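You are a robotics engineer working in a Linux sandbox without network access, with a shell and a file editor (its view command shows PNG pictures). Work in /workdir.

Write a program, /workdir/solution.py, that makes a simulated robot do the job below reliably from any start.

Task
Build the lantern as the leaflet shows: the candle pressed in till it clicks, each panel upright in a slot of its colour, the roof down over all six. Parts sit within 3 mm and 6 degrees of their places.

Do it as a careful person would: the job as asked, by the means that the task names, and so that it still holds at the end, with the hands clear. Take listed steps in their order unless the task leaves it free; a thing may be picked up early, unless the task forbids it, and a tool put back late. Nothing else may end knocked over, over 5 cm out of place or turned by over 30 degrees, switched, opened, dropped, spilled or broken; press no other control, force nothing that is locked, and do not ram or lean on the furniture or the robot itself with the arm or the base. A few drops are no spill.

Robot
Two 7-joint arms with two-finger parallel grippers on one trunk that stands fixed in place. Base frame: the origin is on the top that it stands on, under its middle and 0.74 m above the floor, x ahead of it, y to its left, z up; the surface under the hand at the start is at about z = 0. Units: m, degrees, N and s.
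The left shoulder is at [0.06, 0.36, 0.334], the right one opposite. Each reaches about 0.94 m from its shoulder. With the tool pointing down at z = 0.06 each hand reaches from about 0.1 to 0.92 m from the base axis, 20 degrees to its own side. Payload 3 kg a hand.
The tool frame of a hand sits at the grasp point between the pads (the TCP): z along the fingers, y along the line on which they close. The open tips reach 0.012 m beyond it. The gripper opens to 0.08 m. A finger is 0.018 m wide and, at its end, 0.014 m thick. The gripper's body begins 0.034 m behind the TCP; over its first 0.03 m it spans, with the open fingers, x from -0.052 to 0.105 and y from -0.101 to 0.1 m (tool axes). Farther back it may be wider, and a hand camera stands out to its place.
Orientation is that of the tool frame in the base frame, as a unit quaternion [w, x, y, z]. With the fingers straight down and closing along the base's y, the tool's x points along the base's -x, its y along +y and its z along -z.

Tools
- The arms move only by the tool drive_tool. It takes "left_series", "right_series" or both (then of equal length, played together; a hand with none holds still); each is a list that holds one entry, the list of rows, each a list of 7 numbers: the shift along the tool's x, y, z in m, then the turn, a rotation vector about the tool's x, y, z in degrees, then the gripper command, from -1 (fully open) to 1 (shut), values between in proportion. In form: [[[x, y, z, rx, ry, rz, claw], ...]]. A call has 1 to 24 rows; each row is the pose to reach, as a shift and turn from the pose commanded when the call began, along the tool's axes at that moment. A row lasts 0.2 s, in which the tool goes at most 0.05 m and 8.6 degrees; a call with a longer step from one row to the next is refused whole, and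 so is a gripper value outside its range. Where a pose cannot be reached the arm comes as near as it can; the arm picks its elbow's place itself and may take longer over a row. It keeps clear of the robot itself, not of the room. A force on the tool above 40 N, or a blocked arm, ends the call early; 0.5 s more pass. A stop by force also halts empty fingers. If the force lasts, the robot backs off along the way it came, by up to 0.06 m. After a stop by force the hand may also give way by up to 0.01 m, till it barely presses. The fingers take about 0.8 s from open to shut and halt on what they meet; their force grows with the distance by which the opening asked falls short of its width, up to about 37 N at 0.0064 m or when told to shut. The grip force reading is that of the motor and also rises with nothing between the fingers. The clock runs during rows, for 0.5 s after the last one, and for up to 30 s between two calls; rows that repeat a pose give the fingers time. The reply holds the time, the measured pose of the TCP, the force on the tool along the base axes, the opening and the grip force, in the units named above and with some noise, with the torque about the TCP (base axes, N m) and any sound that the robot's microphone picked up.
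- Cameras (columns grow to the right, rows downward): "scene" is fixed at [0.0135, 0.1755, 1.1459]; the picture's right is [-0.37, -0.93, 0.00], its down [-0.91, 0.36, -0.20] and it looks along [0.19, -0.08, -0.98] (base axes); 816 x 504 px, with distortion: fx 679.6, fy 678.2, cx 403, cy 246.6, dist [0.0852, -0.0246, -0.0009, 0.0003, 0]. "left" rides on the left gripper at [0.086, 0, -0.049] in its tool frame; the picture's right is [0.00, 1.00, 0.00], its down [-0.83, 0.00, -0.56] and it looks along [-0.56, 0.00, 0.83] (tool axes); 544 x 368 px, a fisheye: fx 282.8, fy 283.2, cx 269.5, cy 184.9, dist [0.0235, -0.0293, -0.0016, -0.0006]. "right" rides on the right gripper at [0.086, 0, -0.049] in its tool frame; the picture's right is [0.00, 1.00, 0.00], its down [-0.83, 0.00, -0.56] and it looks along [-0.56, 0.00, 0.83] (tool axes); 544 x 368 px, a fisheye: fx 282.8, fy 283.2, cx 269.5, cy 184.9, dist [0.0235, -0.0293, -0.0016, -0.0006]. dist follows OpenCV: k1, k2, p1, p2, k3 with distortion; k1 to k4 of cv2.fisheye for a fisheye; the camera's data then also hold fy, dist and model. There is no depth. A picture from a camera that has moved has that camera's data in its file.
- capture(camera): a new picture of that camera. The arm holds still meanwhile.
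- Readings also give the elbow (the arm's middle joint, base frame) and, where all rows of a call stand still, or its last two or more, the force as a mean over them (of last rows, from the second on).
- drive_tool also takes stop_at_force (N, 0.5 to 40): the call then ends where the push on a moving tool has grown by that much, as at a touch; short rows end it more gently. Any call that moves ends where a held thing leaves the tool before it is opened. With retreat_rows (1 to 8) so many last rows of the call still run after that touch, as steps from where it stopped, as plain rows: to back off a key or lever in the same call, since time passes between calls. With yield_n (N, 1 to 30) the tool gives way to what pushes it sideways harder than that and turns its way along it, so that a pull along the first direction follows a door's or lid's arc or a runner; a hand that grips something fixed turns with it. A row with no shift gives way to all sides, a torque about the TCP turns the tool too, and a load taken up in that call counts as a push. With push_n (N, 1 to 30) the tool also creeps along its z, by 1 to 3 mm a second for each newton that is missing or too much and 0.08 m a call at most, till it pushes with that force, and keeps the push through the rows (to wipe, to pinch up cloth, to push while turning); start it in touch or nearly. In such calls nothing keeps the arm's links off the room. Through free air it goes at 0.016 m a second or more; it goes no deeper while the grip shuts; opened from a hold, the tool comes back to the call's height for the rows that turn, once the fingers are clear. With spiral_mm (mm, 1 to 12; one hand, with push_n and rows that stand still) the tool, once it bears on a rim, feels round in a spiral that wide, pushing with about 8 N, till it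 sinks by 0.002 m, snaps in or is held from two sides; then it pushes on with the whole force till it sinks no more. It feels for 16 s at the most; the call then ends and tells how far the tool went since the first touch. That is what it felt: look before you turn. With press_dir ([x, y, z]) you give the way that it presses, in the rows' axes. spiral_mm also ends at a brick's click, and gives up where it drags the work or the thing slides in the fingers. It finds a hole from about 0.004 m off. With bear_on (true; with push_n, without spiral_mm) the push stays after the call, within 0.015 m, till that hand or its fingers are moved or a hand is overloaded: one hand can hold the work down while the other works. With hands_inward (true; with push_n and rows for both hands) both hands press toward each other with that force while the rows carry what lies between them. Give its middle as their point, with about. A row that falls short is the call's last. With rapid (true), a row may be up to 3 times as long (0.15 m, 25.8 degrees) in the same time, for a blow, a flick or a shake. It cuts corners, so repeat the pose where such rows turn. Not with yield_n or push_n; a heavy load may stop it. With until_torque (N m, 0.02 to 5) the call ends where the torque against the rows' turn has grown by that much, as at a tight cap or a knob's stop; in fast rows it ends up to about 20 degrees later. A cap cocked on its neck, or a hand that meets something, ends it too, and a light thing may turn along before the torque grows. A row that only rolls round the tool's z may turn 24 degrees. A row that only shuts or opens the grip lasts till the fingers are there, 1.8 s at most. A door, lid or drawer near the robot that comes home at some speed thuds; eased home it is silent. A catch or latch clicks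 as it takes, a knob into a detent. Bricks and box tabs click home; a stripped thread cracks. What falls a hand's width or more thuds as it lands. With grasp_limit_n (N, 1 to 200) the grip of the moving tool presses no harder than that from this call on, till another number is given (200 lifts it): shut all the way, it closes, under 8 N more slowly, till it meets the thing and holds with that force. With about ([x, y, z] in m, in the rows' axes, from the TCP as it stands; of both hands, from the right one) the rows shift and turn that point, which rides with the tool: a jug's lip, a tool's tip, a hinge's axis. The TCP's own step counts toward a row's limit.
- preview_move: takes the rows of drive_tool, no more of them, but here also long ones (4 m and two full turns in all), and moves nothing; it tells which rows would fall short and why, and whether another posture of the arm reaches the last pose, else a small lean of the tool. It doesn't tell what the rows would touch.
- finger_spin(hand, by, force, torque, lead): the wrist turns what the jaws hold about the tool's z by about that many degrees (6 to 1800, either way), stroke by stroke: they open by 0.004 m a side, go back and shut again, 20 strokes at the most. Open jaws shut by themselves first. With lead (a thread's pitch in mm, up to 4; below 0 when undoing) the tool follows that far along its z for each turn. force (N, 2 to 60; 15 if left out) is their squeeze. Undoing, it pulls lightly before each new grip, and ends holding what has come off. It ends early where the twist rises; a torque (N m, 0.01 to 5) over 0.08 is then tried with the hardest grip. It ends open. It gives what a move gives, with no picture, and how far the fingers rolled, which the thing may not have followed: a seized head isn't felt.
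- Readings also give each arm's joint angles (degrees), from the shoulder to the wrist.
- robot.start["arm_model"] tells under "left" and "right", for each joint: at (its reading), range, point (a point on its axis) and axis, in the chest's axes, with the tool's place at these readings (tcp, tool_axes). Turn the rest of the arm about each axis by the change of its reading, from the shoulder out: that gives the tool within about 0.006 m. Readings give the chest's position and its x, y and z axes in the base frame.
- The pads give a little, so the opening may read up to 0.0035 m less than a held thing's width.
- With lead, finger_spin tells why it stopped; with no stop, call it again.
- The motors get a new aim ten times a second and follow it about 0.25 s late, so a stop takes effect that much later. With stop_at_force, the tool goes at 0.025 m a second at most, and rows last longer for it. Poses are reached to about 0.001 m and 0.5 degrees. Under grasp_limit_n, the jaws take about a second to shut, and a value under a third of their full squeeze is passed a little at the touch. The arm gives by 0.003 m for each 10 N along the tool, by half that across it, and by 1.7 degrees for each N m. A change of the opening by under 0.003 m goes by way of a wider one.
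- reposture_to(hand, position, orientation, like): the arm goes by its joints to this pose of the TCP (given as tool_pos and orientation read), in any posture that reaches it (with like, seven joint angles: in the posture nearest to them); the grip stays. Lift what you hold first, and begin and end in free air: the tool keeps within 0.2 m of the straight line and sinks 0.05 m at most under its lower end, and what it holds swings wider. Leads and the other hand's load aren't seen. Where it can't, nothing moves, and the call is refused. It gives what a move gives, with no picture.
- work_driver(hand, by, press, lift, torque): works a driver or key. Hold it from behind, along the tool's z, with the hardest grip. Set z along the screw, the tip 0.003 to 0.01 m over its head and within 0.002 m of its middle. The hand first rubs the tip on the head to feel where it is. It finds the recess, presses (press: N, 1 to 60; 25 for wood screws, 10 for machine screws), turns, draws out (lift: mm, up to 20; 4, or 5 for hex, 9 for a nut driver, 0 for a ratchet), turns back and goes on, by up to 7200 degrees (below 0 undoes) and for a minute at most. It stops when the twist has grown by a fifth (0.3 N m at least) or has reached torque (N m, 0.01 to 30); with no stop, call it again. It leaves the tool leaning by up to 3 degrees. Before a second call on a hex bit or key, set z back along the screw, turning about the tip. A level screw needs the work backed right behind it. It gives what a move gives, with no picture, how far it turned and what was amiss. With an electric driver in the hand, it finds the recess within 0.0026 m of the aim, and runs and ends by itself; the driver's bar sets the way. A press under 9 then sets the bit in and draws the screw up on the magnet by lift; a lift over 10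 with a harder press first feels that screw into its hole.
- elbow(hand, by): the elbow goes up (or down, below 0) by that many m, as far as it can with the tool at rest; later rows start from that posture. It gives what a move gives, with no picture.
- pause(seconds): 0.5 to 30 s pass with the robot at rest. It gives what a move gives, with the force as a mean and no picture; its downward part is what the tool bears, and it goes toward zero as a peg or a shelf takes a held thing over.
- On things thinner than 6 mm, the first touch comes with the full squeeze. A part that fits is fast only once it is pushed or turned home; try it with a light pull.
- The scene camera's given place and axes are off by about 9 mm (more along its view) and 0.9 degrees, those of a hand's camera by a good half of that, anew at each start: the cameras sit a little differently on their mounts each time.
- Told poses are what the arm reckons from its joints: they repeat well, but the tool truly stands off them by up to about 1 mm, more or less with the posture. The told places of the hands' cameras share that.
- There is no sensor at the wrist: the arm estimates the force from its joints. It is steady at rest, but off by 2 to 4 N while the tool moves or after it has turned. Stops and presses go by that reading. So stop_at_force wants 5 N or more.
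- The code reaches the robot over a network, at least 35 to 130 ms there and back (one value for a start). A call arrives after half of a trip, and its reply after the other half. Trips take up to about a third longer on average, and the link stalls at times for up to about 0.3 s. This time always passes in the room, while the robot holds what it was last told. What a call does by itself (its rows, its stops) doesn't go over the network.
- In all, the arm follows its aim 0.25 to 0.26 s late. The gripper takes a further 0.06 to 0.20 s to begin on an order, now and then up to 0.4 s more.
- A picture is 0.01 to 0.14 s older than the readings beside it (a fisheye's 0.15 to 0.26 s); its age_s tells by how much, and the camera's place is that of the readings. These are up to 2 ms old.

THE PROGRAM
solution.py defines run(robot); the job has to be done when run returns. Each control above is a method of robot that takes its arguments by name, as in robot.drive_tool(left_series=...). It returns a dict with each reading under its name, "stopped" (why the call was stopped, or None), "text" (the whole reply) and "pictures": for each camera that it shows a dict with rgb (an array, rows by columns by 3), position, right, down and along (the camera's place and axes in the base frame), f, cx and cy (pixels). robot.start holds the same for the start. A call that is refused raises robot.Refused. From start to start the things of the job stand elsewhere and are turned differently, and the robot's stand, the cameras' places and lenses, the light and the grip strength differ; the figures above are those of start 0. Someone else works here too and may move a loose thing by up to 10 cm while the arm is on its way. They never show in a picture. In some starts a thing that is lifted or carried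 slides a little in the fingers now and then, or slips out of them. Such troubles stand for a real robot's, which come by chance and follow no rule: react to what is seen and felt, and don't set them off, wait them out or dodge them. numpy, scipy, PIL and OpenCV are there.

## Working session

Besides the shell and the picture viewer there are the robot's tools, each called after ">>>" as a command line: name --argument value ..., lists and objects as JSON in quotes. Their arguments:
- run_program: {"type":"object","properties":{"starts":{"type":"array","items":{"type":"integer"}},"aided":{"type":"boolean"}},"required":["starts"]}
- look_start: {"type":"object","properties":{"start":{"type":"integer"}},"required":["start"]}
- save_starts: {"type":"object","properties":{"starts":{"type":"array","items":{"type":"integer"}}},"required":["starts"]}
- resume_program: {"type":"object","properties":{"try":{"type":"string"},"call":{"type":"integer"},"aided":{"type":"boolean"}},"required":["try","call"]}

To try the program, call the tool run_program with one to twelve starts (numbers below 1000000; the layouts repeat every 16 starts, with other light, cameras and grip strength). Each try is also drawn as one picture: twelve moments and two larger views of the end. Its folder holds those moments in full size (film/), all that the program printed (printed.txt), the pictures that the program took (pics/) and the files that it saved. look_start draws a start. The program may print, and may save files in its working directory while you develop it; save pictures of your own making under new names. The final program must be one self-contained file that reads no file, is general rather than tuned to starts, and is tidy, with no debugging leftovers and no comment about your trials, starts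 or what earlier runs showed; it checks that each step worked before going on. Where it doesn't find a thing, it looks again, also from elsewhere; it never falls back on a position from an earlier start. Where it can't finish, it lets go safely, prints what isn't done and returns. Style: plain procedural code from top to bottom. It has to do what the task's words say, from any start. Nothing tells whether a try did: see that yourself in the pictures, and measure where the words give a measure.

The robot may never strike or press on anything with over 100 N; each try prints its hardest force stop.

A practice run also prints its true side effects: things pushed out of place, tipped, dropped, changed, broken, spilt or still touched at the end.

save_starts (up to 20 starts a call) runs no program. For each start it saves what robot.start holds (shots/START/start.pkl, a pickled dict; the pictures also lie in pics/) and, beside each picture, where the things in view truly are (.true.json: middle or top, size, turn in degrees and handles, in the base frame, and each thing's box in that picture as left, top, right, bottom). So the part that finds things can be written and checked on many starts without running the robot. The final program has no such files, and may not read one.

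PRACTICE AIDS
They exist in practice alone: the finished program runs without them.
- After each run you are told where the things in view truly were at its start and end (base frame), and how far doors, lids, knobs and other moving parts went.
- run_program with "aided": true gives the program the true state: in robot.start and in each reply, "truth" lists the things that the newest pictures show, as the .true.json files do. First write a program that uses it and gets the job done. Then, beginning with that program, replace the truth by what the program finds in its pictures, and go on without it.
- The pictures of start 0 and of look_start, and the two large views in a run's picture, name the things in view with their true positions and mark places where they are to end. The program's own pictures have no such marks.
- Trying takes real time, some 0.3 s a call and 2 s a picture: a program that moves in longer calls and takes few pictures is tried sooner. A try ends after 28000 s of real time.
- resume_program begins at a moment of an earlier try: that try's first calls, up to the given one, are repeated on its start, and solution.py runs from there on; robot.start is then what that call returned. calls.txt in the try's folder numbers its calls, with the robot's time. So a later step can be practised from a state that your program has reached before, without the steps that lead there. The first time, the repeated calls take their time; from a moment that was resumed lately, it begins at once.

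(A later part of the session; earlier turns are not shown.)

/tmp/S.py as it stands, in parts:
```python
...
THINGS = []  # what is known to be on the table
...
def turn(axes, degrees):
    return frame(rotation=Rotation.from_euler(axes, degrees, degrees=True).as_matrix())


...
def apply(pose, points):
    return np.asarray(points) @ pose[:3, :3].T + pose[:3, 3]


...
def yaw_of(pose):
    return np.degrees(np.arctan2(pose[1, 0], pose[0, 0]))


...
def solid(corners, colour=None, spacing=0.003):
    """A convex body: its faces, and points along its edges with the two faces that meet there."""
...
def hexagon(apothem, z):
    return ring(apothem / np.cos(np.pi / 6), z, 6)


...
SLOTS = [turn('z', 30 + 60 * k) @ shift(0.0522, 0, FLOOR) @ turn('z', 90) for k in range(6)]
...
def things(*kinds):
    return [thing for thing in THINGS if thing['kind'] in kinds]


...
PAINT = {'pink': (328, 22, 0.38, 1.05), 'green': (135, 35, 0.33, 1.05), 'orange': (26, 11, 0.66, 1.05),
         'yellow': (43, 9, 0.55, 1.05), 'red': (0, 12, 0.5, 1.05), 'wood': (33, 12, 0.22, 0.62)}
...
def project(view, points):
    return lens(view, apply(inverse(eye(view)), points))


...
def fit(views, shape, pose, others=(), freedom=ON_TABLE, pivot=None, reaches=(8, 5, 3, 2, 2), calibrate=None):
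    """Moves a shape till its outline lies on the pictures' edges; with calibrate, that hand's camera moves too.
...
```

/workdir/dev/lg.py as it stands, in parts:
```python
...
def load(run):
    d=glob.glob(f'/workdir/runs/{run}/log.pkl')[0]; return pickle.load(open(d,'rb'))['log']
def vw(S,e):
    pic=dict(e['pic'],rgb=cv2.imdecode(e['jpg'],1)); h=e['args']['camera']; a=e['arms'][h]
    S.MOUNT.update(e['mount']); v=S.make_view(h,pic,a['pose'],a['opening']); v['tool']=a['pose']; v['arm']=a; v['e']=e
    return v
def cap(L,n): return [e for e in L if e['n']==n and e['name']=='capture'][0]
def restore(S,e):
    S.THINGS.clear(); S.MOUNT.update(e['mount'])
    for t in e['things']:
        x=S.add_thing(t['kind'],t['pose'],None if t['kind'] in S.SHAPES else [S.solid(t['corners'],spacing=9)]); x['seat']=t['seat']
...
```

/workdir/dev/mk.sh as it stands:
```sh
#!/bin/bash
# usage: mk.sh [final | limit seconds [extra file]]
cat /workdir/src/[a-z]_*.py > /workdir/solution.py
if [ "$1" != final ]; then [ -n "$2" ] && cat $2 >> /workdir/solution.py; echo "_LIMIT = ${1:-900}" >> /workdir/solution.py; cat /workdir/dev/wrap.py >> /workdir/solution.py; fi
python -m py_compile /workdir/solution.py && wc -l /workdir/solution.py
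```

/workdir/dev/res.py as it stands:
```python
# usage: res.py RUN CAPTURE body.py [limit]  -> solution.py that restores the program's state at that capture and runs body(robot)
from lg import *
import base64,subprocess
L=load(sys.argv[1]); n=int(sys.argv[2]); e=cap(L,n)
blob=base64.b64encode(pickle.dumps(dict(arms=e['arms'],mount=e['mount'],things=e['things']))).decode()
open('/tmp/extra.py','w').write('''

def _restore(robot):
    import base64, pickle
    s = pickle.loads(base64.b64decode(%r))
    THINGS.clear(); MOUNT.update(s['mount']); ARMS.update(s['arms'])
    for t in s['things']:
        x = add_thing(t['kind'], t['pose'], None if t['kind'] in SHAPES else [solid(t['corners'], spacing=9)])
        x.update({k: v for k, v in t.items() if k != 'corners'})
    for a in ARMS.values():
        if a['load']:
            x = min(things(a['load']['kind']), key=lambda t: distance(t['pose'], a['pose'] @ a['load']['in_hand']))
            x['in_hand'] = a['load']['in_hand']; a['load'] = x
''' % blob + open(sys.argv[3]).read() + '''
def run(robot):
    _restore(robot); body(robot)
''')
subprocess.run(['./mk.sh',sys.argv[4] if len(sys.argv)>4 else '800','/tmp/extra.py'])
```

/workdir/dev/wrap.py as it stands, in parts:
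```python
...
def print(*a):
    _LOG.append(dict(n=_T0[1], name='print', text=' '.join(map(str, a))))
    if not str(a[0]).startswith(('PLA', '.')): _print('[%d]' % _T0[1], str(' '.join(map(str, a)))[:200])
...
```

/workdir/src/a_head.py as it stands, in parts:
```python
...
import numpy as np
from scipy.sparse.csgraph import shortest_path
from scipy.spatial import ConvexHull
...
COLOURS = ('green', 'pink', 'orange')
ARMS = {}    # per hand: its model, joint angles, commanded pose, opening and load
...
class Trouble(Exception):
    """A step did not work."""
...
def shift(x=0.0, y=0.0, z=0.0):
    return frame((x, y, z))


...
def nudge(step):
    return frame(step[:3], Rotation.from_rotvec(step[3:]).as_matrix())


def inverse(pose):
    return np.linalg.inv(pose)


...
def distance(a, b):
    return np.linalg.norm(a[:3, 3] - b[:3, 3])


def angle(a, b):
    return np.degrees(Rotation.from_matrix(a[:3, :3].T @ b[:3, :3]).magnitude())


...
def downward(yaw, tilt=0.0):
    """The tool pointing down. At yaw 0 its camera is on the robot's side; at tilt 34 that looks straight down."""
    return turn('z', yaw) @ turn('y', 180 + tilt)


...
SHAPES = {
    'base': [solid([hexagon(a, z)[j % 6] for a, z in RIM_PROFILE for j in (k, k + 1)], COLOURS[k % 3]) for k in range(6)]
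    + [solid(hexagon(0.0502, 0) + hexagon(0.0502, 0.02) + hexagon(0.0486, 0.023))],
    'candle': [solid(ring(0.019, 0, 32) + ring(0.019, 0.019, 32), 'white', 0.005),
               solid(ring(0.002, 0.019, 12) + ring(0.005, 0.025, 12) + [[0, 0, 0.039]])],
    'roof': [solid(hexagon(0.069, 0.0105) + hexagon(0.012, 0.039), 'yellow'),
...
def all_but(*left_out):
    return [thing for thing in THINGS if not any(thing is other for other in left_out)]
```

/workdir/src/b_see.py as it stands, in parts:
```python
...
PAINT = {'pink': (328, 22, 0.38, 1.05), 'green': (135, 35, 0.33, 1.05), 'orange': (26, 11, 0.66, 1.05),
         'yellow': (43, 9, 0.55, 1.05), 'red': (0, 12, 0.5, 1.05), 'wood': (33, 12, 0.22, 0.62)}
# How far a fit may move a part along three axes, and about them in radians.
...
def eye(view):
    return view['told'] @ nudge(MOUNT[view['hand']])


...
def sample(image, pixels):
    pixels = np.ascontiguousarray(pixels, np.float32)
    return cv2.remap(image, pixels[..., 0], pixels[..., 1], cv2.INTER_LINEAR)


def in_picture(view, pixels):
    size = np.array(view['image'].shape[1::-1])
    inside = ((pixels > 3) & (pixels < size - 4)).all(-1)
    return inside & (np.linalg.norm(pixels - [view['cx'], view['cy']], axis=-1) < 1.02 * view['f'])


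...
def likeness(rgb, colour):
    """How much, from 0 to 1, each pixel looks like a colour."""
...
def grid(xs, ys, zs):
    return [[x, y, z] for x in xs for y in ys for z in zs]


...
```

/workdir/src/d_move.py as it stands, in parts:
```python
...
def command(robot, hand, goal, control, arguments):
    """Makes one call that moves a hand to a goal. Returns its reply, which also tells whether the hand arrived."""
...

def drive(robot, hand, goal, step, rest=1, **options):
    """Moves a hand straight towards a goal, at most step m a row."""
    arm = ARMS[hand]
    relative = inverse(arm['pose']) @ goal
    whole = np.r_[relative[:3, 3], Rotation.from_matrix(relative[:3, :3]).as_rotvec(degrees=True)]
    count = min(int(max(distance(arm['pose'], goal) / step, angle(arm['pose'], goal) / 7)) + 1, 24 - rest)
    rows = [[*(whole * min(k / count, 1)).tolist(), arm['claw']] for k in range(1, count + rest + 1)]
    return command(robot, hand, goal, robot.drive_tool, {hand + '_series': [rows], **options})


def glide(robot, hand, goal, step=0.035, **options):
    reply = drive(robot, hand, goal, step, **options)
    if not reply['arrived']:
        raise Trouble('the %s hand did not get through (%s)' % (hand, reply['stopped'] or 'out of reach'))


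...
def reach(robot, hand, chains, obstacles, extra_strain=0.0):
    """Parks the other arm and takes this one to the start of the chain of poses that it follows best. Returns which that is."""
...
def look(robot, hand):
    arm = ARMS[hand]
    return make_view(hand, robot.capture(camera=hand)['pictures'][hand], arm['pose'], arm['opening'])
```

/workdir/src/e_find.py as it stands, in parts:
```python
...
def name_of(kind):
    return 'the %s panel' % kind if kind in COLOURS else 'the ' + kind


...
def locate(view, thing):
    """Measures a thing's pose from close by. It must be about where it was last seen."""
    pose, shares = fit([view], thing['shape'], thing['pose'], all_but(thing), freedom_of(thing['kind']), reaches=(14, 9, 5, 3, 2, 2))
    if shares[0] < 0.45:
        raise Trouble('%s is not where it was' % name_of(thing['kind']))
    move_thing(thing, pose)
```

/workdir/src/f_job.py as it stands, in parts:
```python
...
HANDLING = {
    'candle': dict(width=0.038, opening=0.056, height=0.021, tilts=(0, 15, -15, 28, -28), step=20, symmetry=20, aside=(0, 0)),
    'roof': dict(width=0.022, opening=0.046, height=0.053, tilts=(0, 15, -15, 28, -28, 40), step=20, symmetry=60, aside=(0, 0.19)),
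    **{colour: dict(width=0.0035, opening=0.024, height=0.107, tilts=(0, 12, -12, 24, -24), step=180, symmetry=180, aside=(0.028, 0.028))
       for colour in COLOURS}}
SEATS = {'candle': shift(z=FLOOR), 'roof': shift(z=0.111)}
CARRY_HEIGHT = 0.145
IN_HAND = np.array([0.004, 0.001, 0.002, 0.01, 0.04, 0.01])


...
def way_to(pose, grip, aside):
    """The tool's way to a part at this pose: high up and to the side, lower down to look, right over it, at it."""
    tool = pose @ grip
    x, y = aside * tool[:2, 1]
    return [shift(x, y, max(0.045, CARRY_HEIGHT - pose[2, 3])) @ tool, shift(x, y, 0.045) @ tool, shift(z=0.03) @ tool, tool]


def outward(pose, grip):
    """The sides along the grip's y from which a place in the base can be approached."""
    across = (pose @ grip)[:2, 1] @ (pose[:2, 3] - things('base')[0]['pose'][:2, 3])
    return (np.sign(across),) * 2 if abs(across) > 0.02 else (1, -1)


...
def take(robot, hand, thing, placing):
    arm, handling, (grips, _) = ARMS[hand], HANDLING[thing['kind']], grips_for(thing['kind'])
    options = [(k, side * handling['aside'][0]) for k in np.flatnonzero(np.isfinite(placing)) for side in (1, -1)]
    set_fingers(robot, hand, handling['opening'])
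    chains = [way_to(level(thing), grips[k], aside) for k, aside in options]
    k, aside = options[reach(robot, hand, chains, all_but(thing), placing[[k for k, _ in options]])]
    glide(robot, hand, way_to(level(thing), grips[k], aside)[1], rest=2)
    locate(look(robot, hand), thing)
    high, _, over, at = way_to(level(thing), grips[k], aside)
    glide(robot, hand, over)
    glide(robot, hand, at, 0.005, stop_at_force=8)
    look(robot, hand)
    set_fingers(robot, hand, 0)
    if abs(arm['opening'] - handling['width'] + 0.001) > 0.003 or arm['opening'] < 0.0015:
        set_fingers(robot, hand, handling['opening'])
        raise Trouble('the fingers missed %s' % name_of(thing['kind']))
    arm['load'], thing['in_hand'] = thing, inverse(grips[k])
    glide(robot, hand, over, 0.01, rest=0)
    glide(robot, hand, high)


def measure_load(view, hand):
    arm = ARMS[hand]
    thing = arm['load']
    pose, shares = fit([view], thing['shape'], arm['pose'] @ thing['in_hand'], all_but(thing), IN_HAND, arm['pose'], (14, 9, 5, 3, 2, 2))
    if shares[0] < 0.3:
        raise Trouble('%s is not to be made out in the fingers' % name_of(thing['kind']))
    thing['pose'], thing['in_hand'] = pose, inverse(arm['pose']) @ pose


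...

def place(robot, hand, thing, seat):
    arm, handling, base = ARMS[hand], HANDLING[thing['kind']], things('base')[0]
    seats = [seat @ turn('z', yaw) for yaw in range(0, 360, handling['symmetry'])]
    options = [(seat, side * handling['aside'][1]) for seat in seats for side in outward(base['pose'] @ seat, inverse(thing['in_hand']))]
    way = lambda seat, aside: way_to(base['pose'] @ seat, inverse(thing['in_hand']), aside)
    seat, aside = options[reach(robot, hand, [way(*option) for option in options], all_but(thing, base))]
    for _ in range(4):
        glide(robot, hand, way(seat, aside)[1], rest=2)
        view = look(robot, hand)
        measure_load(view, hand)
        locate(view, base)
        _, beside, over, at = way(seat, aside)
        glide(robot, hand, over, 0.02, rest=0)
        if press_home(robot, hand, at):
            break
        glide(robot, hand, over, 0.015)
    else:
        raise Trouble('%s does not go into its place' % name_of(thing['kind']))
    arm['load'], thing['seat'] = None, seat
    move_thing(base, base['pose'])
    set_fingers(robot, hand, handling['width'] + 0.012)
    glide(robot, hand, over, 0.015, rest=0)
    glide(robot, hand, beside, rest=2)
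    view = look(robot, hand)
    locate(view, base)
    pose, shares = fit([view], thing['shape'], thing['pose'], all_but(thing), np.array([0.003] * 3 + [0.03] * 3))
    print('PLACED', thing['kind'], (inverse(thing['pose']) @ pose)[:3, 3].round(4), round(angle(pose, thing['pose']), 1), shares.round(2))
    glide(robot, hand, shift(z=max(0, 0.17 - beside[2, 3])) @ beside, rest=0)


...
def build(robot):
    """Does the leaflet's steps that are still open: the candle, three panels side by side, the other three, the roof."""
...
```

View /workdir/view/a.png

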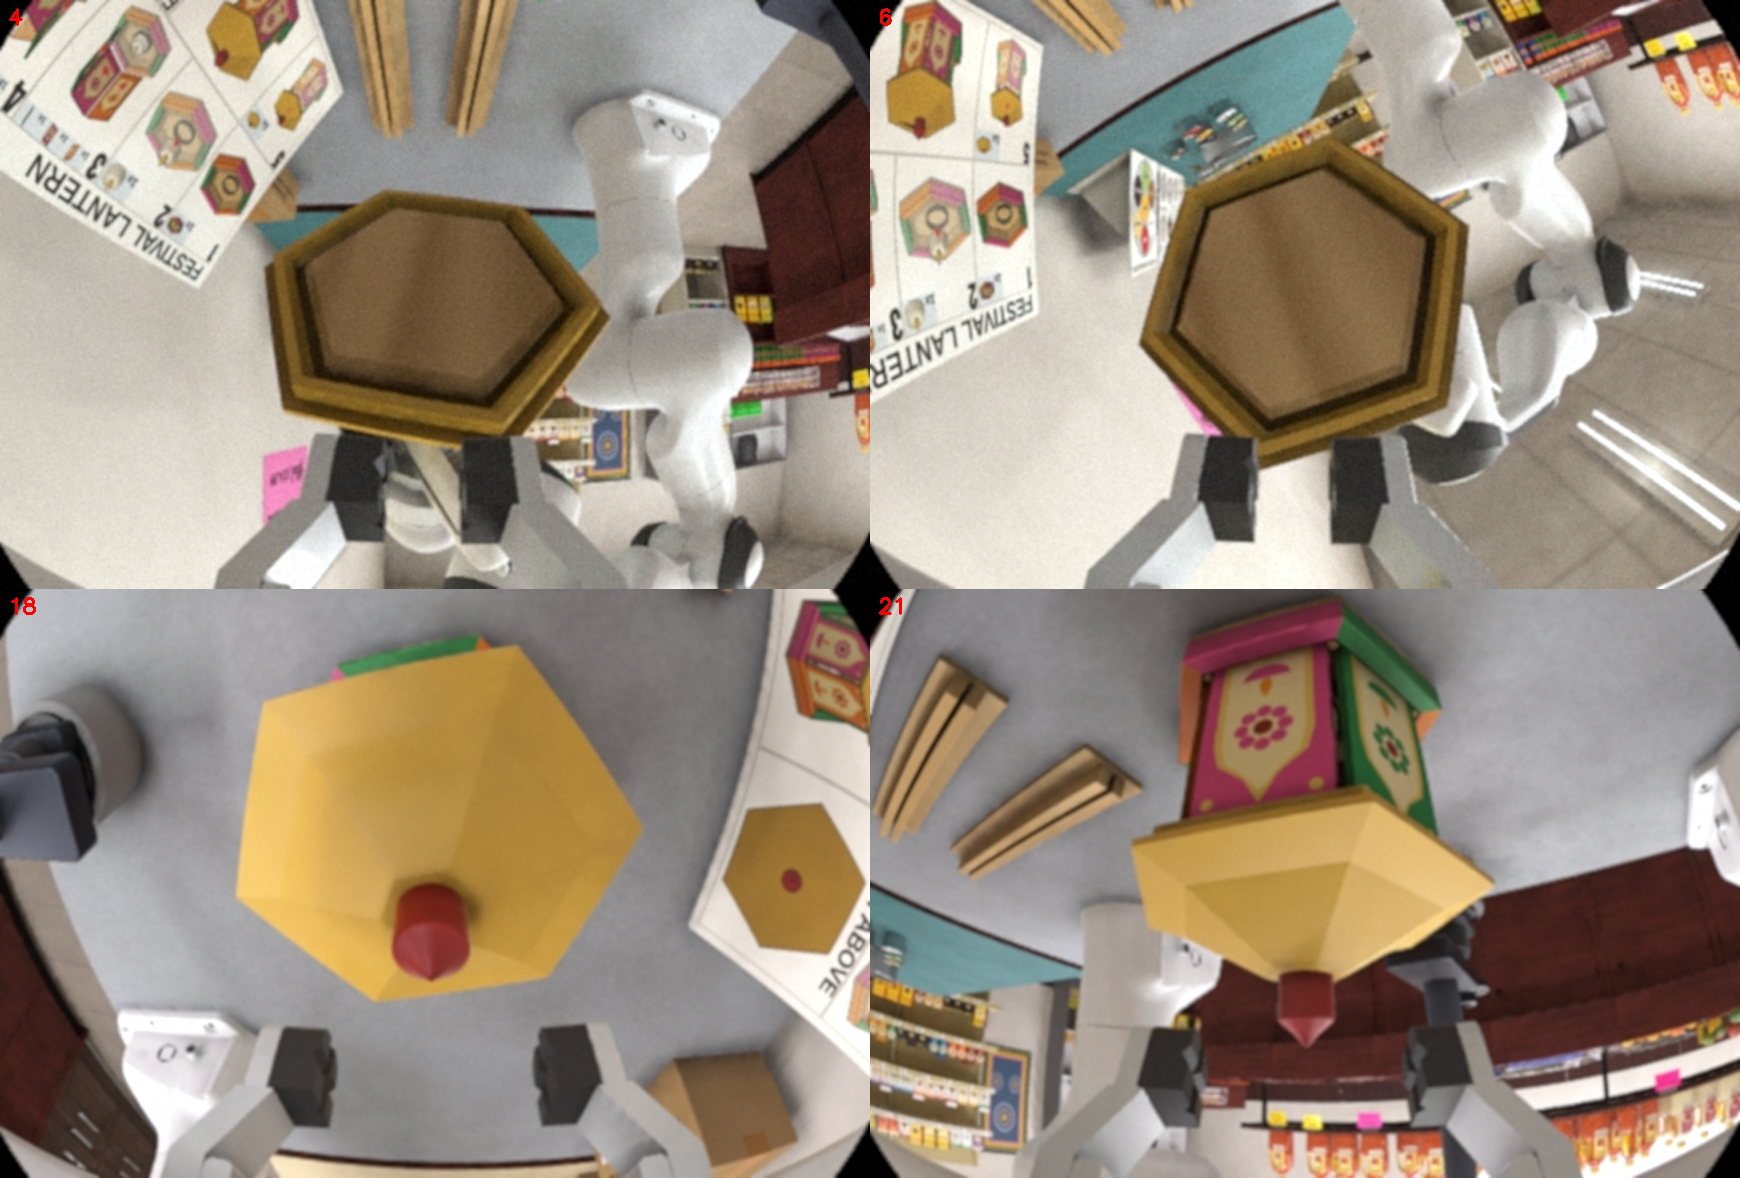

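```bash
cd /workdir/dev; cat > d4.py <<'E'
from lg import *
S=build('ab'); L=load('012_start2'); e=cap(L,4); v=vw(S,e); restore(S,e)
a=e['arms']['left']; P=a['pose']@a['load']['in_hand']
S.PAINT['yellow']=(43,10,.35,1.05)
shape=[S.solid(S.hexagon(.069,.0105)+S.hexagon(.069,.009)+S.hexagon(.012,.039),'yellow')]
P2,sh=S.fit([v],shape,P,freedom=np.array([.003]*3+[.01]*3)); print(sh,np.linalg.inv(P)@P2)
Z=6; c=S.project(v,P2[:3,3]); M=np.array([[Z,0,750-Z*c[0]],[0,Z,520-Z*c[1]]])
im=cv2.warpAffine((np.clip(v['image'][:,:,::-1]/255*1.5,0,1)**.7*255).astype(np.uint8),M,(1500,1040),flags=cv2.INTER_CUBIC)
for (ap,z),col in zip([(.069,.0105),(.062,0),(.0595,0),(.0545,.005),(.0545,.008),(.0545,.0105)],[(255,0,0),(0,255,0),(255,255,0),(255,0,255),(0,0,255),(255,255,255)]):
    H=np.array(S.hexagon(ap,z)); pts=np.vstack([np.linspace(H[k],H[(k+1)%6],12) for k in range(6)])
    for p in S.project(v,S.apply(P2,pts)): cv2.circle(im,tuple((M@[*p,1]).round().astype(int)),2,col,-1)
cv2.imwrite('/workdir/view/a.png',im)
E
python d4.py
```

```text
[0.872] [[ 1.    -0.004  0.021 -0.001]
 [ 0.004  1.     0.001  0.001]
 [-0.021 -0.001  1.    -0.003]
 [ 0.     0.     0.     1.   ]]
```

View /workdir/view/a.png

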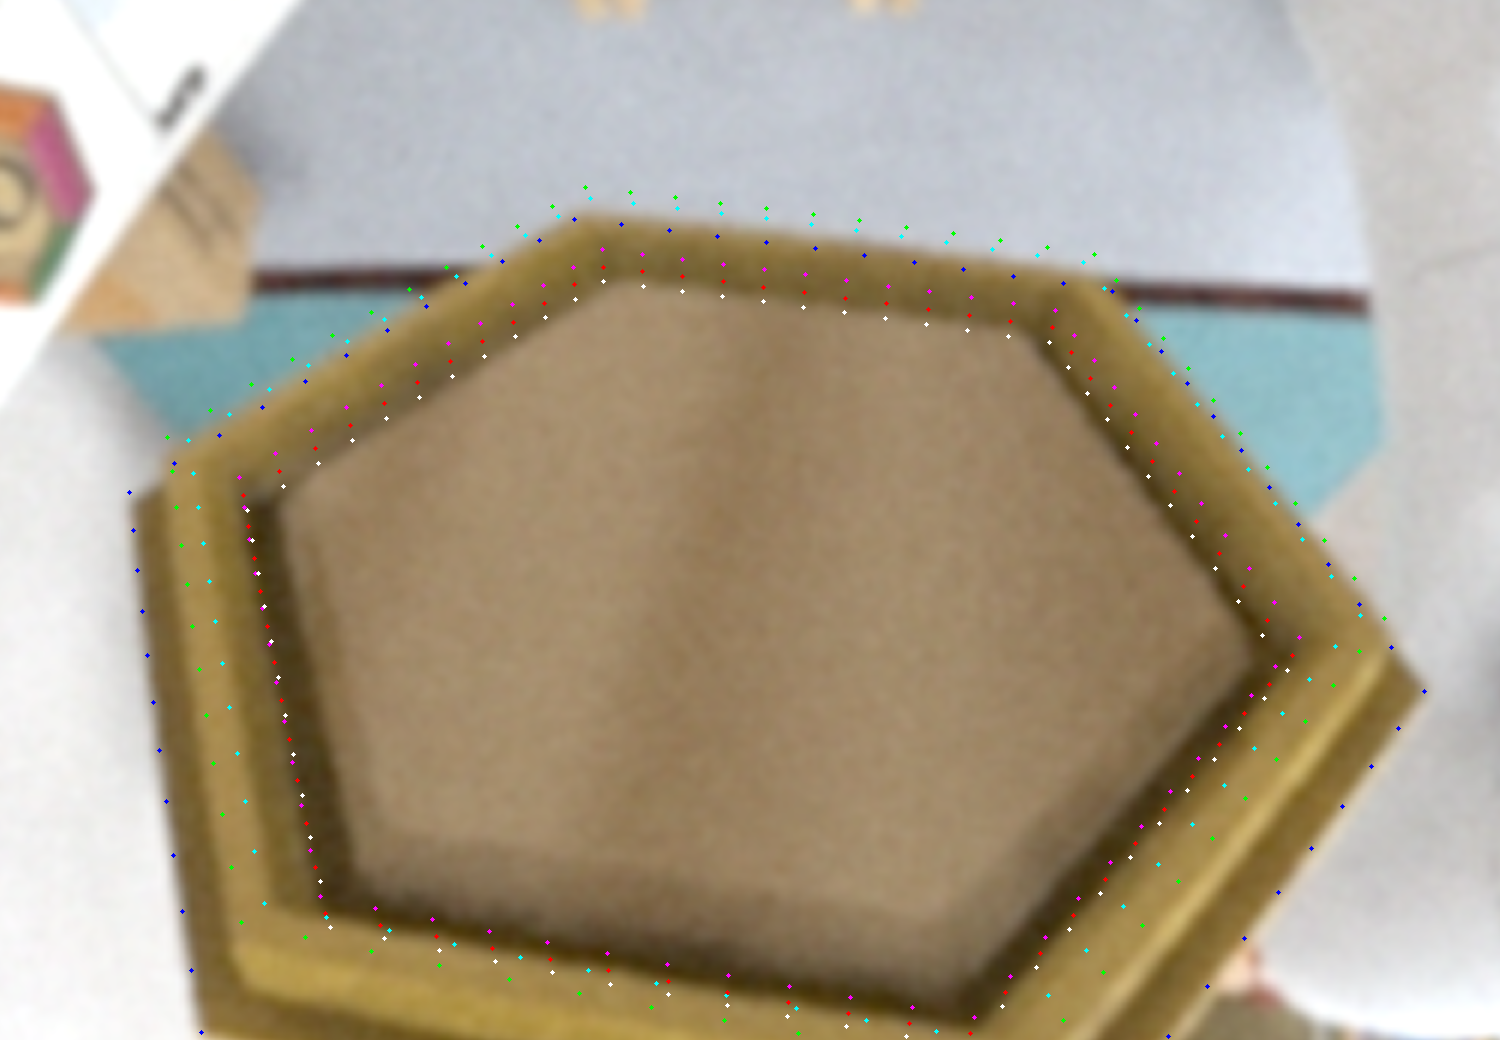

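```bash
cd /workdir; python - <<'E'
p='src/a_head.py'; s=open(p).read()
s=s.replace("from scipy.sparse.csgraph","from scipy.optimize import least_squares\nfrom scipy.sparse.csgraph")
open(p,'w').write(s)
p='src/b_see.py'; s=open(p).read()
s=s.replace("'yellow': (43, 9, 0.55, 1.05)","'yellow': (43, 9, 0.42, 1.05)")
open(p,'w').write(s)
p='src/d_move.py'; s=open(p).read()
a=s.index('def drive'); b=s.index('def glide')
s=s[:a]+'''def follow(robot, hand, poses, **options):
    """Moves a hand through the poses, one a row."""
    arm = ARMS[hand]
    steps = [inverse(arm['pose']) @ pose for pose in poses]
    rows = [[*step[:3, 3].tolist(), *Rotation.from_matrix(step[:3, :3]).as_rotvec(degrees=True).tolist(), arm['claw']] for step in steps]
    return command(robot, hand, poses[-1], robot.drive_tool, {hand + '_series': [rows], **options})


def drive(robot, hand, goal, step, rest=1, **options):
    """Moves a hand straight towards a goal, at most step m a row."""
    start = ARMS[hand]['pose']
    relative = inverse(start) @ goal
    whole = np.r_[relative[:3, 3], Rotation.from_matrix(relative[:3, :3]).as_rotvec()]
    count = min(int(max(distance(start, goal) / step, angle(start, goal) / 7)) + 1, 24 - rest)
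    return follow(robot, hand, [start @ nudge(whole * min(k / count, 1)) for k in range(1, count + rest + 1)], **options)


'''+s[b:]
open(p,'w').write(s)
p='src/f_job.py'; s=open(p).read()
s=s.replace("shift(z=0.111)","shift(z=0.113)").replace("height=0.107, tilts=(0, 12, -12, 24, -24)","height=0.101, tilts=(0, 10, -10)")
s=s.replace("arm['load'], thing['in_hand'] = thing, inverse(grips[k])","arm['load'], thing['in_hand'], thing['as_gripped'] = thing, inverse(grips[k]), inverse(grips[k])")
a=s.index('def measure_load'); b=s.index('def place')
s=s[:a]+'''def measure_panel(view, tool, thing):
    """A held panel's pose. The pads fix its plane; the two ends of the edge that faces the camera show how it has slid and swung."""
    pose, shares = fit([view], thing['shape'], tool @ thing['in_hand'], freedom=ACROSS_PADS, pivot=tool, reaches=(6, 4, 3, 2))
    near = 0.027 * np.sign(apply(inverse(pose), eye(view)[:3, 3])[0])
    heights = np.arange(-0.25, 0.135, 0.0002)
    pixels = project(view, apply(pose, grid([near], [0], heights)))
    heights, pixels = heights[in_picture(view, pixels)], pixels[in_picture(view, pixels)]
    pixels = np.stack([np.interp(np.arange(pixels[0, 1], pixels[-1, 1], 0.25), pixels[:, 1], pixels[:, k]) for k in (0, 1)], 1)
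    rgb = sum(sample(view['image'], pixels[None] + [k, 0]) for k in (-1, 0, 1))[0] / 3
    like, rows = likeness(rgb, thing['kind']), pixels[4:-4, 1]
    corners = np.array([[near, 0, 0], [near, 0, 0.115]])
    expected = project(view, apply(pose, corners))[:, 1]
    change = np.linalg.norm(rgb[8:] - rgb[:-8], axis=1)
    covered = np.convolve(like, np.ones(120) / 120)[119:][8:]
    tip = change * covered ** 2 * (1.1 - like[:-8]) / (1 + ((rows - expected[0]) / 40) ** 2) * (rows < expected[1] - 60)
    top = np.abs(np.log(rgb[8:].sum(1) / rgb[:-8].sum(1))) * like[8:] * like[:-8] / (1 + ((rows - expected[1]) / 25) ** 2)
    seen = rows[[tip.argmax(), top.argmax()]]
    moved = lambda slip: tool @ nudge([0, 0, slip[0], 0, slip[1], 0]) @ inverse(tool) @ pose
    slip = least_squares(lambda slip: project(view, apply(moved(slip), corners))[:, 1] - seen, [0, 0], x_scale=[0.001, 0.01]).x
    return moved(slip), covered[tip.argmax()]


def measure_load(view, hand):
    arm = ARMS[hand]
    thing = arm['load']
    if thing['kind'] in COLOURS:
        pose, share = measure_panel(view, arm['pose'], thing)
    else:
        pose, (share,) = fit([view], thing['shape'], arm['pose'] @ thing['in_hand'], all_but(thing), IN_HAND, arm['pose'], (14, 9, 5, 3, 2, 2))
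    if share < 0.3:
        raise Trouble('%s is not to be made out in the fingers' % name_of(thing['kind']))
    thing['pose'], thing['in_hand'] = pose, inverse(arm['pose']) @ pose


def wiggle_down(tool, top, bottom, radius=0.0016):
    """The tool's way down between two heights over a pose, in small circles that work a part past the edges of its seat."""
    turns, heights = np.radians(60 * np.arange(18)), np.linspace(top, bottom, 18)
    radii = radius * np.minimum(1, np.linspace(3, 0.3, 18))
    return [shift(r * np.cos(a), r * np.sin(a), z) @ tool for r, a, z in zip(radii, turns, heights)]


def press_home(robot, hand, tool):
    """Lowers the load till it bears on something. Returns whether that was its seat."""
    arm = ARMS[hand]
    kind = arm['load']['kind']
    mouth = HANDLING[kind]['mouth']
    glide(robot, hand, shift(z=mouth + 0.004) @ tool)
    if kind == 'candle':
        reply = drive(robot, hand, shift(z=-0.012) @ tool, 0.003, stop_at_force=15)
        return 'snap' in reply['text'] or 'click' in reply['text']
    way = wiggle_down(tool, mouth + 0.001, mouth - 0.005) + [shift(z=z) @ tool for z in np.linspace(mouth - 0.008, -0.009, 6)]
    reply = follow(robot, hand, way, stop_at_force=8)
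    return reply['stopped'] is not None and arm['pose'][2, 3] - tool[2, 3] < 0.003


'''+s[b:]
s=s.replace("symmetry=20, aside=(0, 0))","symmetry=20, aside=(0, 0), mouth=0.008)").replace("aside=(0, 0.19))","aside=(0, 0.19), mouth=0.008)").replace("aside=(0.028, 0.028))","aside=(0.028, 0.028), mouth=0.017)")
s=s.replace("IN_HAND = np.array([0.004, 0.001, 0.002, 0.01, 0.04, 0.01])","IN_HAND = np.array([0.004, 0.001, 0.002, 0.01, 0.04, 0.01])\nACROSS_PADS = np.array([1e-5, 0.001, 1e-5, 0.004, 1e-5, 1e-5])")
open(p,'w').write(s)
E
cd dev; cat > d5.py <<'E'
from lg import *
from scipy.spatial.transform import Rotation as R
S=build()
for run in ('007_start2','007_start3','010_start3'):
  L=load(run); prev=None
  for e in L:
    if e['name']!='capture': continue
    h=e['args']['camera']; a=e['arms'][h]
    if not a['load'] or a['load']['kind'] not in S.COLOURS: continue
    v=vw(S,e); G=a['load']['in_hand']; G=S.inverse(S.shift(z=.107)@S.downward(0 if G[0,0]<0 else 180))
    t=dict(kind=a['load']['kind'],shape=S.SHAPES[a['load']['kind']],in_hand=prev if prev is not None and run[1]=='1' else G)
    P,sh=S.measure_panel(v,a['pose'],t); ih=S.inverse(a['pose'])@P; prev=ih; d=ih@S.inverse(G)
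    print(run,e['n'],h[0],t['kind'],'d',(d[:3,3]*1e3).round(1),R.from_matrix(d[:3,:3]).as_rotvec(degrees=True).round(1),'tip',((ih[:3,3]-G[:3,3])*1e3).round(1),round(sh,2))
E
python d5.py
```

```text
007_start2 77 r orange d [ 0.  -0.1  0.5] [-0.1  0.2  0. ] tip [0.5 0.1 0.5] 0.99
007_start2 99 r pink d [-0.  -0.4 -0.9] [ 0.1  0.  -0. ] tip [ 0.  -0.6 -0.9] 1.0
007_start2 122 r green d [ 0.  -0.2 -0.6] [ 0.1  0.1 -0. ] tip [ 0.2 -0.4 -0.6] 1.0
007_start2 146 l orange d [ 0.  -0.6  0.2] [ 0.1  0.4 -0. ] tip [ 0.8 -0.7  0.2] 0.96
007_start2 171 r pink d [ 0.  -0.3  0.1] [ 0.1  0.2 -0. ] tip [ 0.3 -0.5  0.1] 1.0
007_start2 194 r green d [ 0.  -0.3 -0.6] [-0.2 -0.3 -0. ] tip [-0.6 -0.  -0.6] 1.0
007_start3 80 l orange d [0.  0.4 0.7] [ 0.1  0.3 -0. ] tip [0.5 0.3 0.7] 0.98
007_start3 136 l pink d [ 0.  -0.2 -0.5] [ 0.1  0.3 -0. ] tip [ 0.6 -0.5 -0.5] 1.0
007_start3 142 l pink d [ 0.  -0.  -0.4] [ 0.2  0.3 -0. ] tip [ 0.6 -0.4 -0.4] 1.0
007_start3 148 l pink d [ 0.  -0.3 -0.5] [-0.   0.2  0. ] tip [ 0.4 -0.3 -0.5] 1.0
007_start3 154 l pink d [ 0.   0.  -0.7] [ 0.1  0.3 -0. ] tip [ 0.6 -0.1 -0.7] 1.0
010_start3 1 l pink d [ 0.   0.  -0.4] [ 0.2  0.3 -0. ] tip [ 0.6 -0.3 -0.4] 1.0
010_start3 8 l pink d [-0.  -0.  -0.5] [ 0.1  0.3 -0. ] tip [ 0.6 -0.3 -0.5] 1.0
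010_start3 15 l pink d [-0.  -0.2 -0.9] [ 0.2  0.6 -0. ] tip [ 1.2 -0.5 -0.9] 1.0
010_start3 22 l pink d [-0.  -0.2 -0.3] [ 0.3  0.8 -0. ] tip [ 1.4 -0.7 -0.3] 1.0
010_start3 29 l pink d [-0.  -0.3 -0.8] [ 0.3  2.3 -0. ] tip [ 4.2 -0.8 -0.9] 1.0
010_start3 36 l pink d [-0.1 -0.  -0.9] [ 0.4  4.9 -0. ] tip [ 9.1 -0.7 -1.3] 1.0
010_start3 43 l pink d [-0.1  0.2 -1.7] [ 0.4  7.1 -0. ] tip [13.1 -0.5 -2.5] 1.0
010_start3 50 l pink d [-0.2 -0.1 -1.6] [ 0.5  9.7 -0. ] tip [17.8 -1.1 -3.2] 1.0
010_start3 57 l pink d [-0.2  0.1 -2.3] [ 0.4 11.5 -0. ] tip [21.2 -0.6 -4.5] 1.0
010_start3 64 l pink d [-0.3 -0.  -2.8] [ 0.4 13.3 -0. ] tip [24.3 -0.9 -5.7] 1.0
010_start3 71 l pink d [-0.4 -0.1 -2.9] [ 0.4 15.5 -0. ] tip [28.2 -0.8 -6.8] 1.0
010_start3 78 l pink d [-0.5 -0.1 -3.6] [ 0.3 17.1 -0.1] tip [31.1 -0.8 -8.3] 1.0
010_start3 85 l pink d [-0.6 -0.1 -3.5] [ 0.3 19.4 -0.1] tip [35.  -0.6 -9.6] 1.0
010_start3 92 l pink d [-0.7 -0.1 -4.2] [ 0.3 21.  -0.1] tip [ 37.6  -0.7 -11.3] 1.0
010_start3 99 l pink d [-0.8 -0.2 -4.3] [ 0.2 22.5 -0.1] tip [ 40.1  -0.6 -12.5] 1.0
010_start3 106 l pink d [-1.   0.  -4.6] [ 0.3 24.4 -0.1] tip [ 43.2  -0.5 -14.1] 1.0
010_start3 113 l pink d [-1.1  0.1 -4.6] [ 0.3 26.5 -0.1] tip [ 46.5  -0.6 -15.8] 1.0
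010_start3 120 l pink d [-1.3 -0.2 -4.5] [ 0.4 28.3 -0.1] tip [ 49.4  -0.9 -17.3] 1.0
010_start3 127 l pink d [-1.4  0.2 -5.3] [ 0.3 30.4 -0.1] tip [ 52.6  -0.5 -20. ] 1.0
010_start3 134 l pink d [-1.7 -0.  -5.3] [ 0.3 32.7 -0.1] tip [ 56.2  -0.6 -22.3] 1.0
010_start3 141 l pink d [-1.8 -0.1 -5.7] [ 0.3 34.5 -0.1] tip [ 58.9  -0.7 -24.6] 1.0
010_start3 148 l pink d [-2.1 -0.2 -5.9] [ 0.4 37.4 -0.1] tip [ 62.9  -0.9 -28. ] 1.0
010_start3 155 l pink d [-2.4 -0.1 -4.9] [ 0.4 40.4 -0.1] tip [ 66.9  -0.9 -30.4] 1.0
```

```bash
cd /workdir/dev; cat > x1.py <<'E'
def body(robot):
    hand='left'; arm=ARMS[hand]; base=things('base')[0]; thing=min(things('pink'),key=lambda t:distance(t['pose'],arm['pose']))
    THINGS[:]=[t for t in THINGS if t['kind']!='pink' or t is thing]
    glide(robot,hand,shift(z=.09)@arm['pose'])
    take(robot,hand,thing,np.array([0,0,9,9,9,9.]))
    seat=SLOTS[4]; seats = [seat @ turn('z', yaw) for yaw in (0,180)]
    options = [(seat, side * .028) for seat in seats for side in outward(base['pose'] @ seat, inverse(thing['in_hand']))]
    way = lambda seat, aside: way_to(base['pose'] @ seat, inverse(thing['in_hand']), aside)
    seat, aside = options[reach(robot, hand, [way(*option) for option in options], all_but(thing, base))]
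    tests=[(x,0,0) for x in (0,1,-1,2,-2)]+[(0,y,0) for y in (1,-1,2,-2)]+[(0,0,a) for a in (2,-2)]+[(1.5,1.5,0),(-1.5,-1.5,0),(1.5,-1.5,1),(-1.5,1.5,1),(3,0,0),(-3,0,0),(0,3,0),(0,-3,0),(4,0,0),(0,4,0)]
    for dx,dy,da in tests:
        glide(robot, hand, way(seat, aside)[1], rest=2)
        view=look(robot,hand); measure_load(view,hand); locate(view,base)
        d=thing['in_hand']@inverse(thing['as_gripped'])
        _,_,over,at=way(seat@shift(dx/1e3,dy/1e3)@turn('z',da),aside)
        glide(robot,hand,over,.02,rest=0)
        ok=press_home(robot,hand,at)
        print('T',dx,dy,da,'slip %.1f %.1f'%(d[2,3]*1e3,np.degrees(d[0,2])),'base',(base['pose'][:2,3]*1e3).round(1),round(yaw_of(base['pose']),1),ok,'z %.1f'%((arm['pose'][2,3]-at[2,3])*1e3))
        drive(robot,hand,shift(z=at[2,3]+.03-arm['pose'][2,3])@arm['pose'],.01)
E
python res.py 007_start3 127 x1.py
```

```text
1096 /workdir/solution.py
```

>>> resume_program --try "007_start3" --call 127

```text
start 3: the program crashed; ended at 227 s after 15 calls; force stops 0; side effects: lantern pink0 is still touched; picture: runs/013_start3/film.png
truly, at the start (base frame, m): lantern base middle [0.343, -0.218, 0.012], turned -19.0 degrees; pink panel middle [0.205, -0.001, 0.064], turned -95.0 degrees; orange panel middle [0.22, 0.171, 0.064], turned -95.0 degrees; green panel middle [0.428, 0.209, 0.064], turned -116.0 degrees; pink panel middle [0.39, 0.132, 0.064], turned -116.0 degrees; orange panel middle [0.352, 0.054, 0.064], turned -116.0 degrees; green panel middle [0.213, 0.085, 0.064], turned -95.0 degrees; lantern roof middle [0.256, -0.431, 0.034], turned 99.0 degrees; battery candle middle [0.442, -0.395, 0.02], turned -163.0 degrees; candle carton middle [0.64, 0.335, 0.035], turned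 -84.0 degrees; leaflet middle [0.596, -0.15, 0.133], turned -86.0 degrees; panel holder middle [0.39, 0.132, 0.012], turned -116.0 degrees; lantern kit carton middle [0.63, -0.595, 0.075], turned -94.0 degrees
truly, at the end (base frame, m): lantern base middle [0.343, -0.219, 0.012], turned -18.0 degrees; pink panel middle [0.364, -0.168, 0.085], turned -18.0 degrees; orange panel middle [0.221, 0.171, 0.064], turned -95.0 degrees; green panel middle [0.427, 0.209, 0.064], turned -116.0 degrees; pink panel middle [0.365, -0.153, 0.024], turned 163.0 degrees; orange panel middle [0.308, -0.179, 0.063], turned -138.0 degrees; green panel middle [0.213, 0.085, 0.064], turned -95.0 degrees; lantern roof middle [0.256, -0.431, 0.034], turned 99.0 degrees; battery candle middle [0.343, -0.219, 0.026], turned -151.0 degrees; leaflet middle [0.596, -0.15, 0.133], turned -86.0 degrees; panel holder middle [0.213, 0.085, 0.012], turned -95.0 degrees; panel holder middle [0.39, 0.132, 0.012], turned -116.0 degrees; saffron box middle [0.2, -1.095, 0.01], turned -82.0 degrees; cardamom box middle [0.32, -1.115, 0.01], turned -96.0 degrees
calls 15 wall 12 began 08:34:12 built 2
Traceback (most recent call last):
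  File "solution.py", line 1091, in run
    _run(_Spy(robot))
    ~~~~^^^^^^^^^^^^^
  File "solution.py", line 1047, in run
    _restore(robot); body(robot)
                     ~~~~^^^^^^^
  File "solution.py", line 1042, in body
    ok=press_home(robot,hand,at)
  File "solution.py", line 924, in press_home
    glide(robot, hand, shift(z=mouth + 0.004) @ tool)
    ~~~~~^^^^^^^^^^^^^^^^^^^^^^^^^^^^^^^^^^^^^^^^^^^^
  File "solution.py", line 600, in glide
    raise Trouble('the %s hand did not get through (%s)' % (hand, reply['stopped'] or 'out of reach'))
<run_path>.Trouble: the left hand did not get through (out of reach)
```

```bash
cd /workdir/dev; python lg.py 013_start3 0 30 | cut -c1-200;  python lg.py 013_start3 pics 3 5 8 13
```

```text
1 drive l [0.2329, -0.0036, 0.2482] F [-1.2, 0.4, -2.2] op 0.0246 t 210.4  
2 repos l [0.233, -0.0032, 0.2457] F [-1.7, 1.0, -1.6] op 0.0246 t 211.3  
3 drive l [0.2336, -0.0038, 0.1521] F [-0.8, 0.7, -0.9] op 0.0246 t 212.9  
4 capture left
4    fit ['pink'] [205.7  -1.8   6. ] 85.1 d [-0.7  1.1  0. ] [ 0.8 -0.   0.5] [0.71]
5 drive l [0.2055, -0.0019, 0.1372] F [-0.3, 0.4, -0.2] op 0.0246 t 214.1  
6 drive l [0.2054, -0.0024, 0.1072] F [-1.3, -0.3, -0.5] op 0.0246 t 216.2  
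7 capture left
8 drive l [0.2053, -0.0024, 0.1072] F [-1.5, -0.5, -0.6] op 0.0036 t 217.7  
9 drive l [0.2053, -0.0016, 0.1362] F [-1.2, -0.3, -1.2] op 0.0032 t 218.9  
10 drive l [0.2345, -0.004, 0.2472] F [-1.0, -0.2, -2.0] op 0.0032 t 220.5  
11 repos l [0.368, -0.1433, 0.2459] F [-0.6, 1.0, -0.1] op 0.0032 t 222.9  
12 drive l [0.3679, -0.1434, 0.1521] F [-0.6, 0.6, -0.4] op 0.0032 t 224.5  
13 capture left
13    fit ['pink'] [ 367.9 -144.4   51.1] 161.6 d [-0.   0.3  0. ] [ 0.1 -0.  -0. ] [0.28]
13    fit ['base'] [ 343.2 -218.8   -0. ] 161.6 d [-0.7 -0.7 -0. ] [-0.  -0.  -0.1] [0.65]
14 drive l [0.3586, -0.1696, 0.1452] F [-0.3, 2.5, 3.2] op 0.0032 t 225.6  
15 drive l [0.3624, -0.1708, 0.1433] F [2.0, 1.3, 17.1] op 0.0035 t 226.6  Traceback (most recent call last):
  File "/workdir/dev/lg.py", line 29, in <module>
    S=build('ab'); ns=list(map(int,a[2:])); mont([cv2.imdecode(cap(L,n)['jpg'],1)[:,:,::-1] for n in ns],ns,int(a[1]))
                                                               ~~~^^^^^
  File "/workdir/dev/lg.py", line 8, in cap
    def cap(L,n): return [e for e in L if e['n']==n and e['name']=='capture'][0]
                         ~~~~~~~~~~~~~~~~~~~~~~~~~~~~~~~~~~~~~~~~~~~~~~~~~~~~^^^
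IndexError: list index out of range
```

View /workdir/runs/013_start3/film.png

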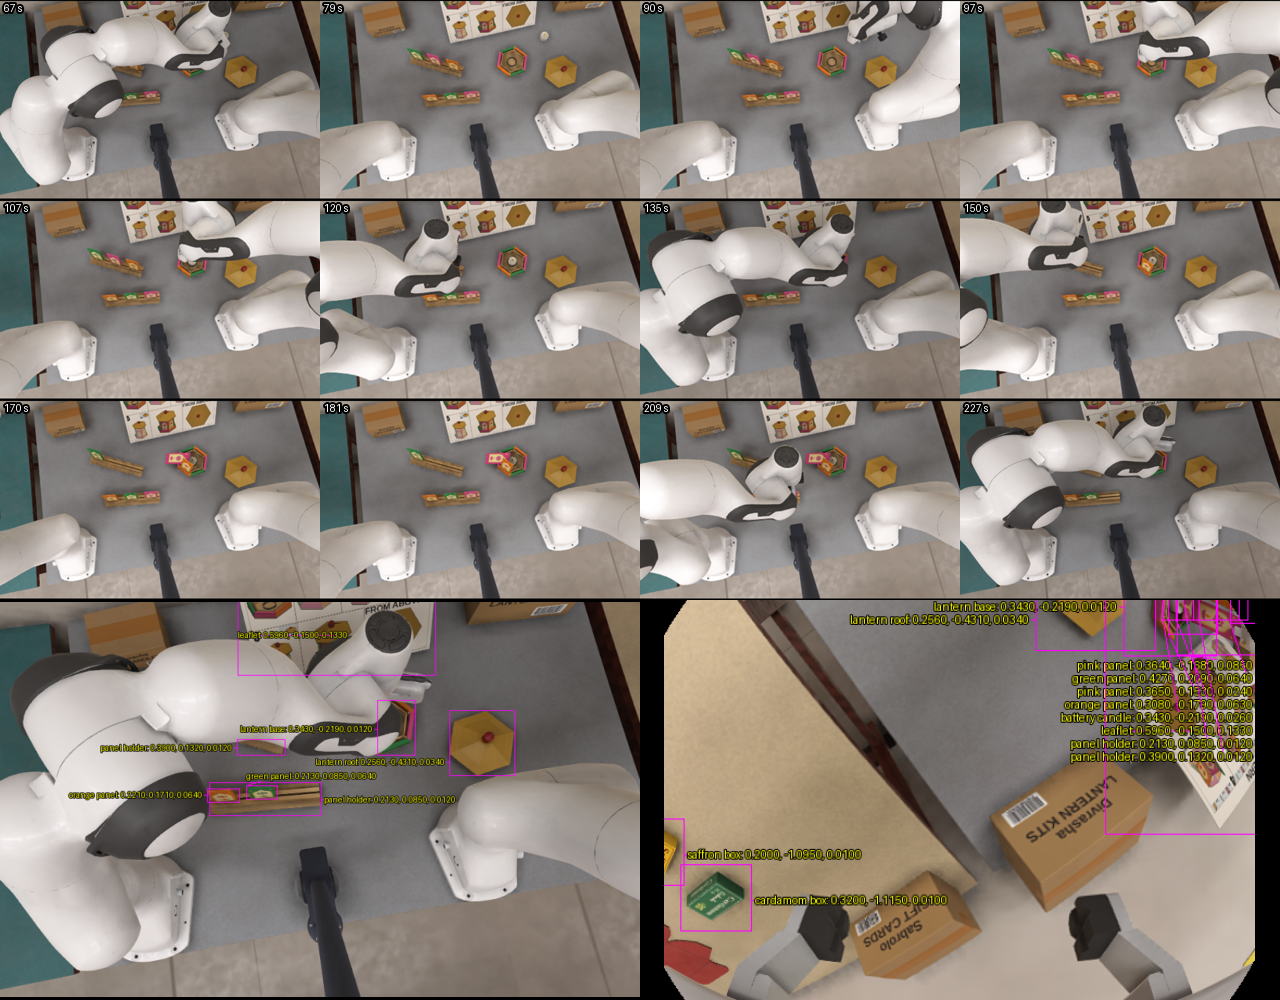

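```bash
cd /workdir/dev; python lg.py 007_start2 178 196 | grep -E "capture|>>"; sed -i "s/hand='left'/hand='right'/; s/things('pink')/loose('green')/; /THINGS\[:\]/d; s/SLOTS\[4\]/SLOTS[0]/" x1.py; head -5 x1.py
```

```text
178 capture right
178    >> PLACED pink [ 0.0012 -0.0002  0.0008] 0.8 [0.74]
179    >> PLAN green [0.387 0.345] right 0.5
184 capture right
187 capture right
194 capture right
def body(robot):
    hand='right'; arm=ARMS[hand]; base=things('base')[0]; thing=min(loose('green'),key=lambda t:distance(t['pose'],arm['pose']))
    glide(robot,hand,shift(z=.09)@arm['pose'])
    take(robot,hand,thing,np.array([0,0,9,9,9,9.]))
    seat=SLOTS[0]; seats = [seat @ turn('z', yaw) for yaw in (0,180)]
```

```bash
cd /workdir/dev; python res.py 007_start2 184 x1.py
```

```text
1095 /workdir/solution.py
```

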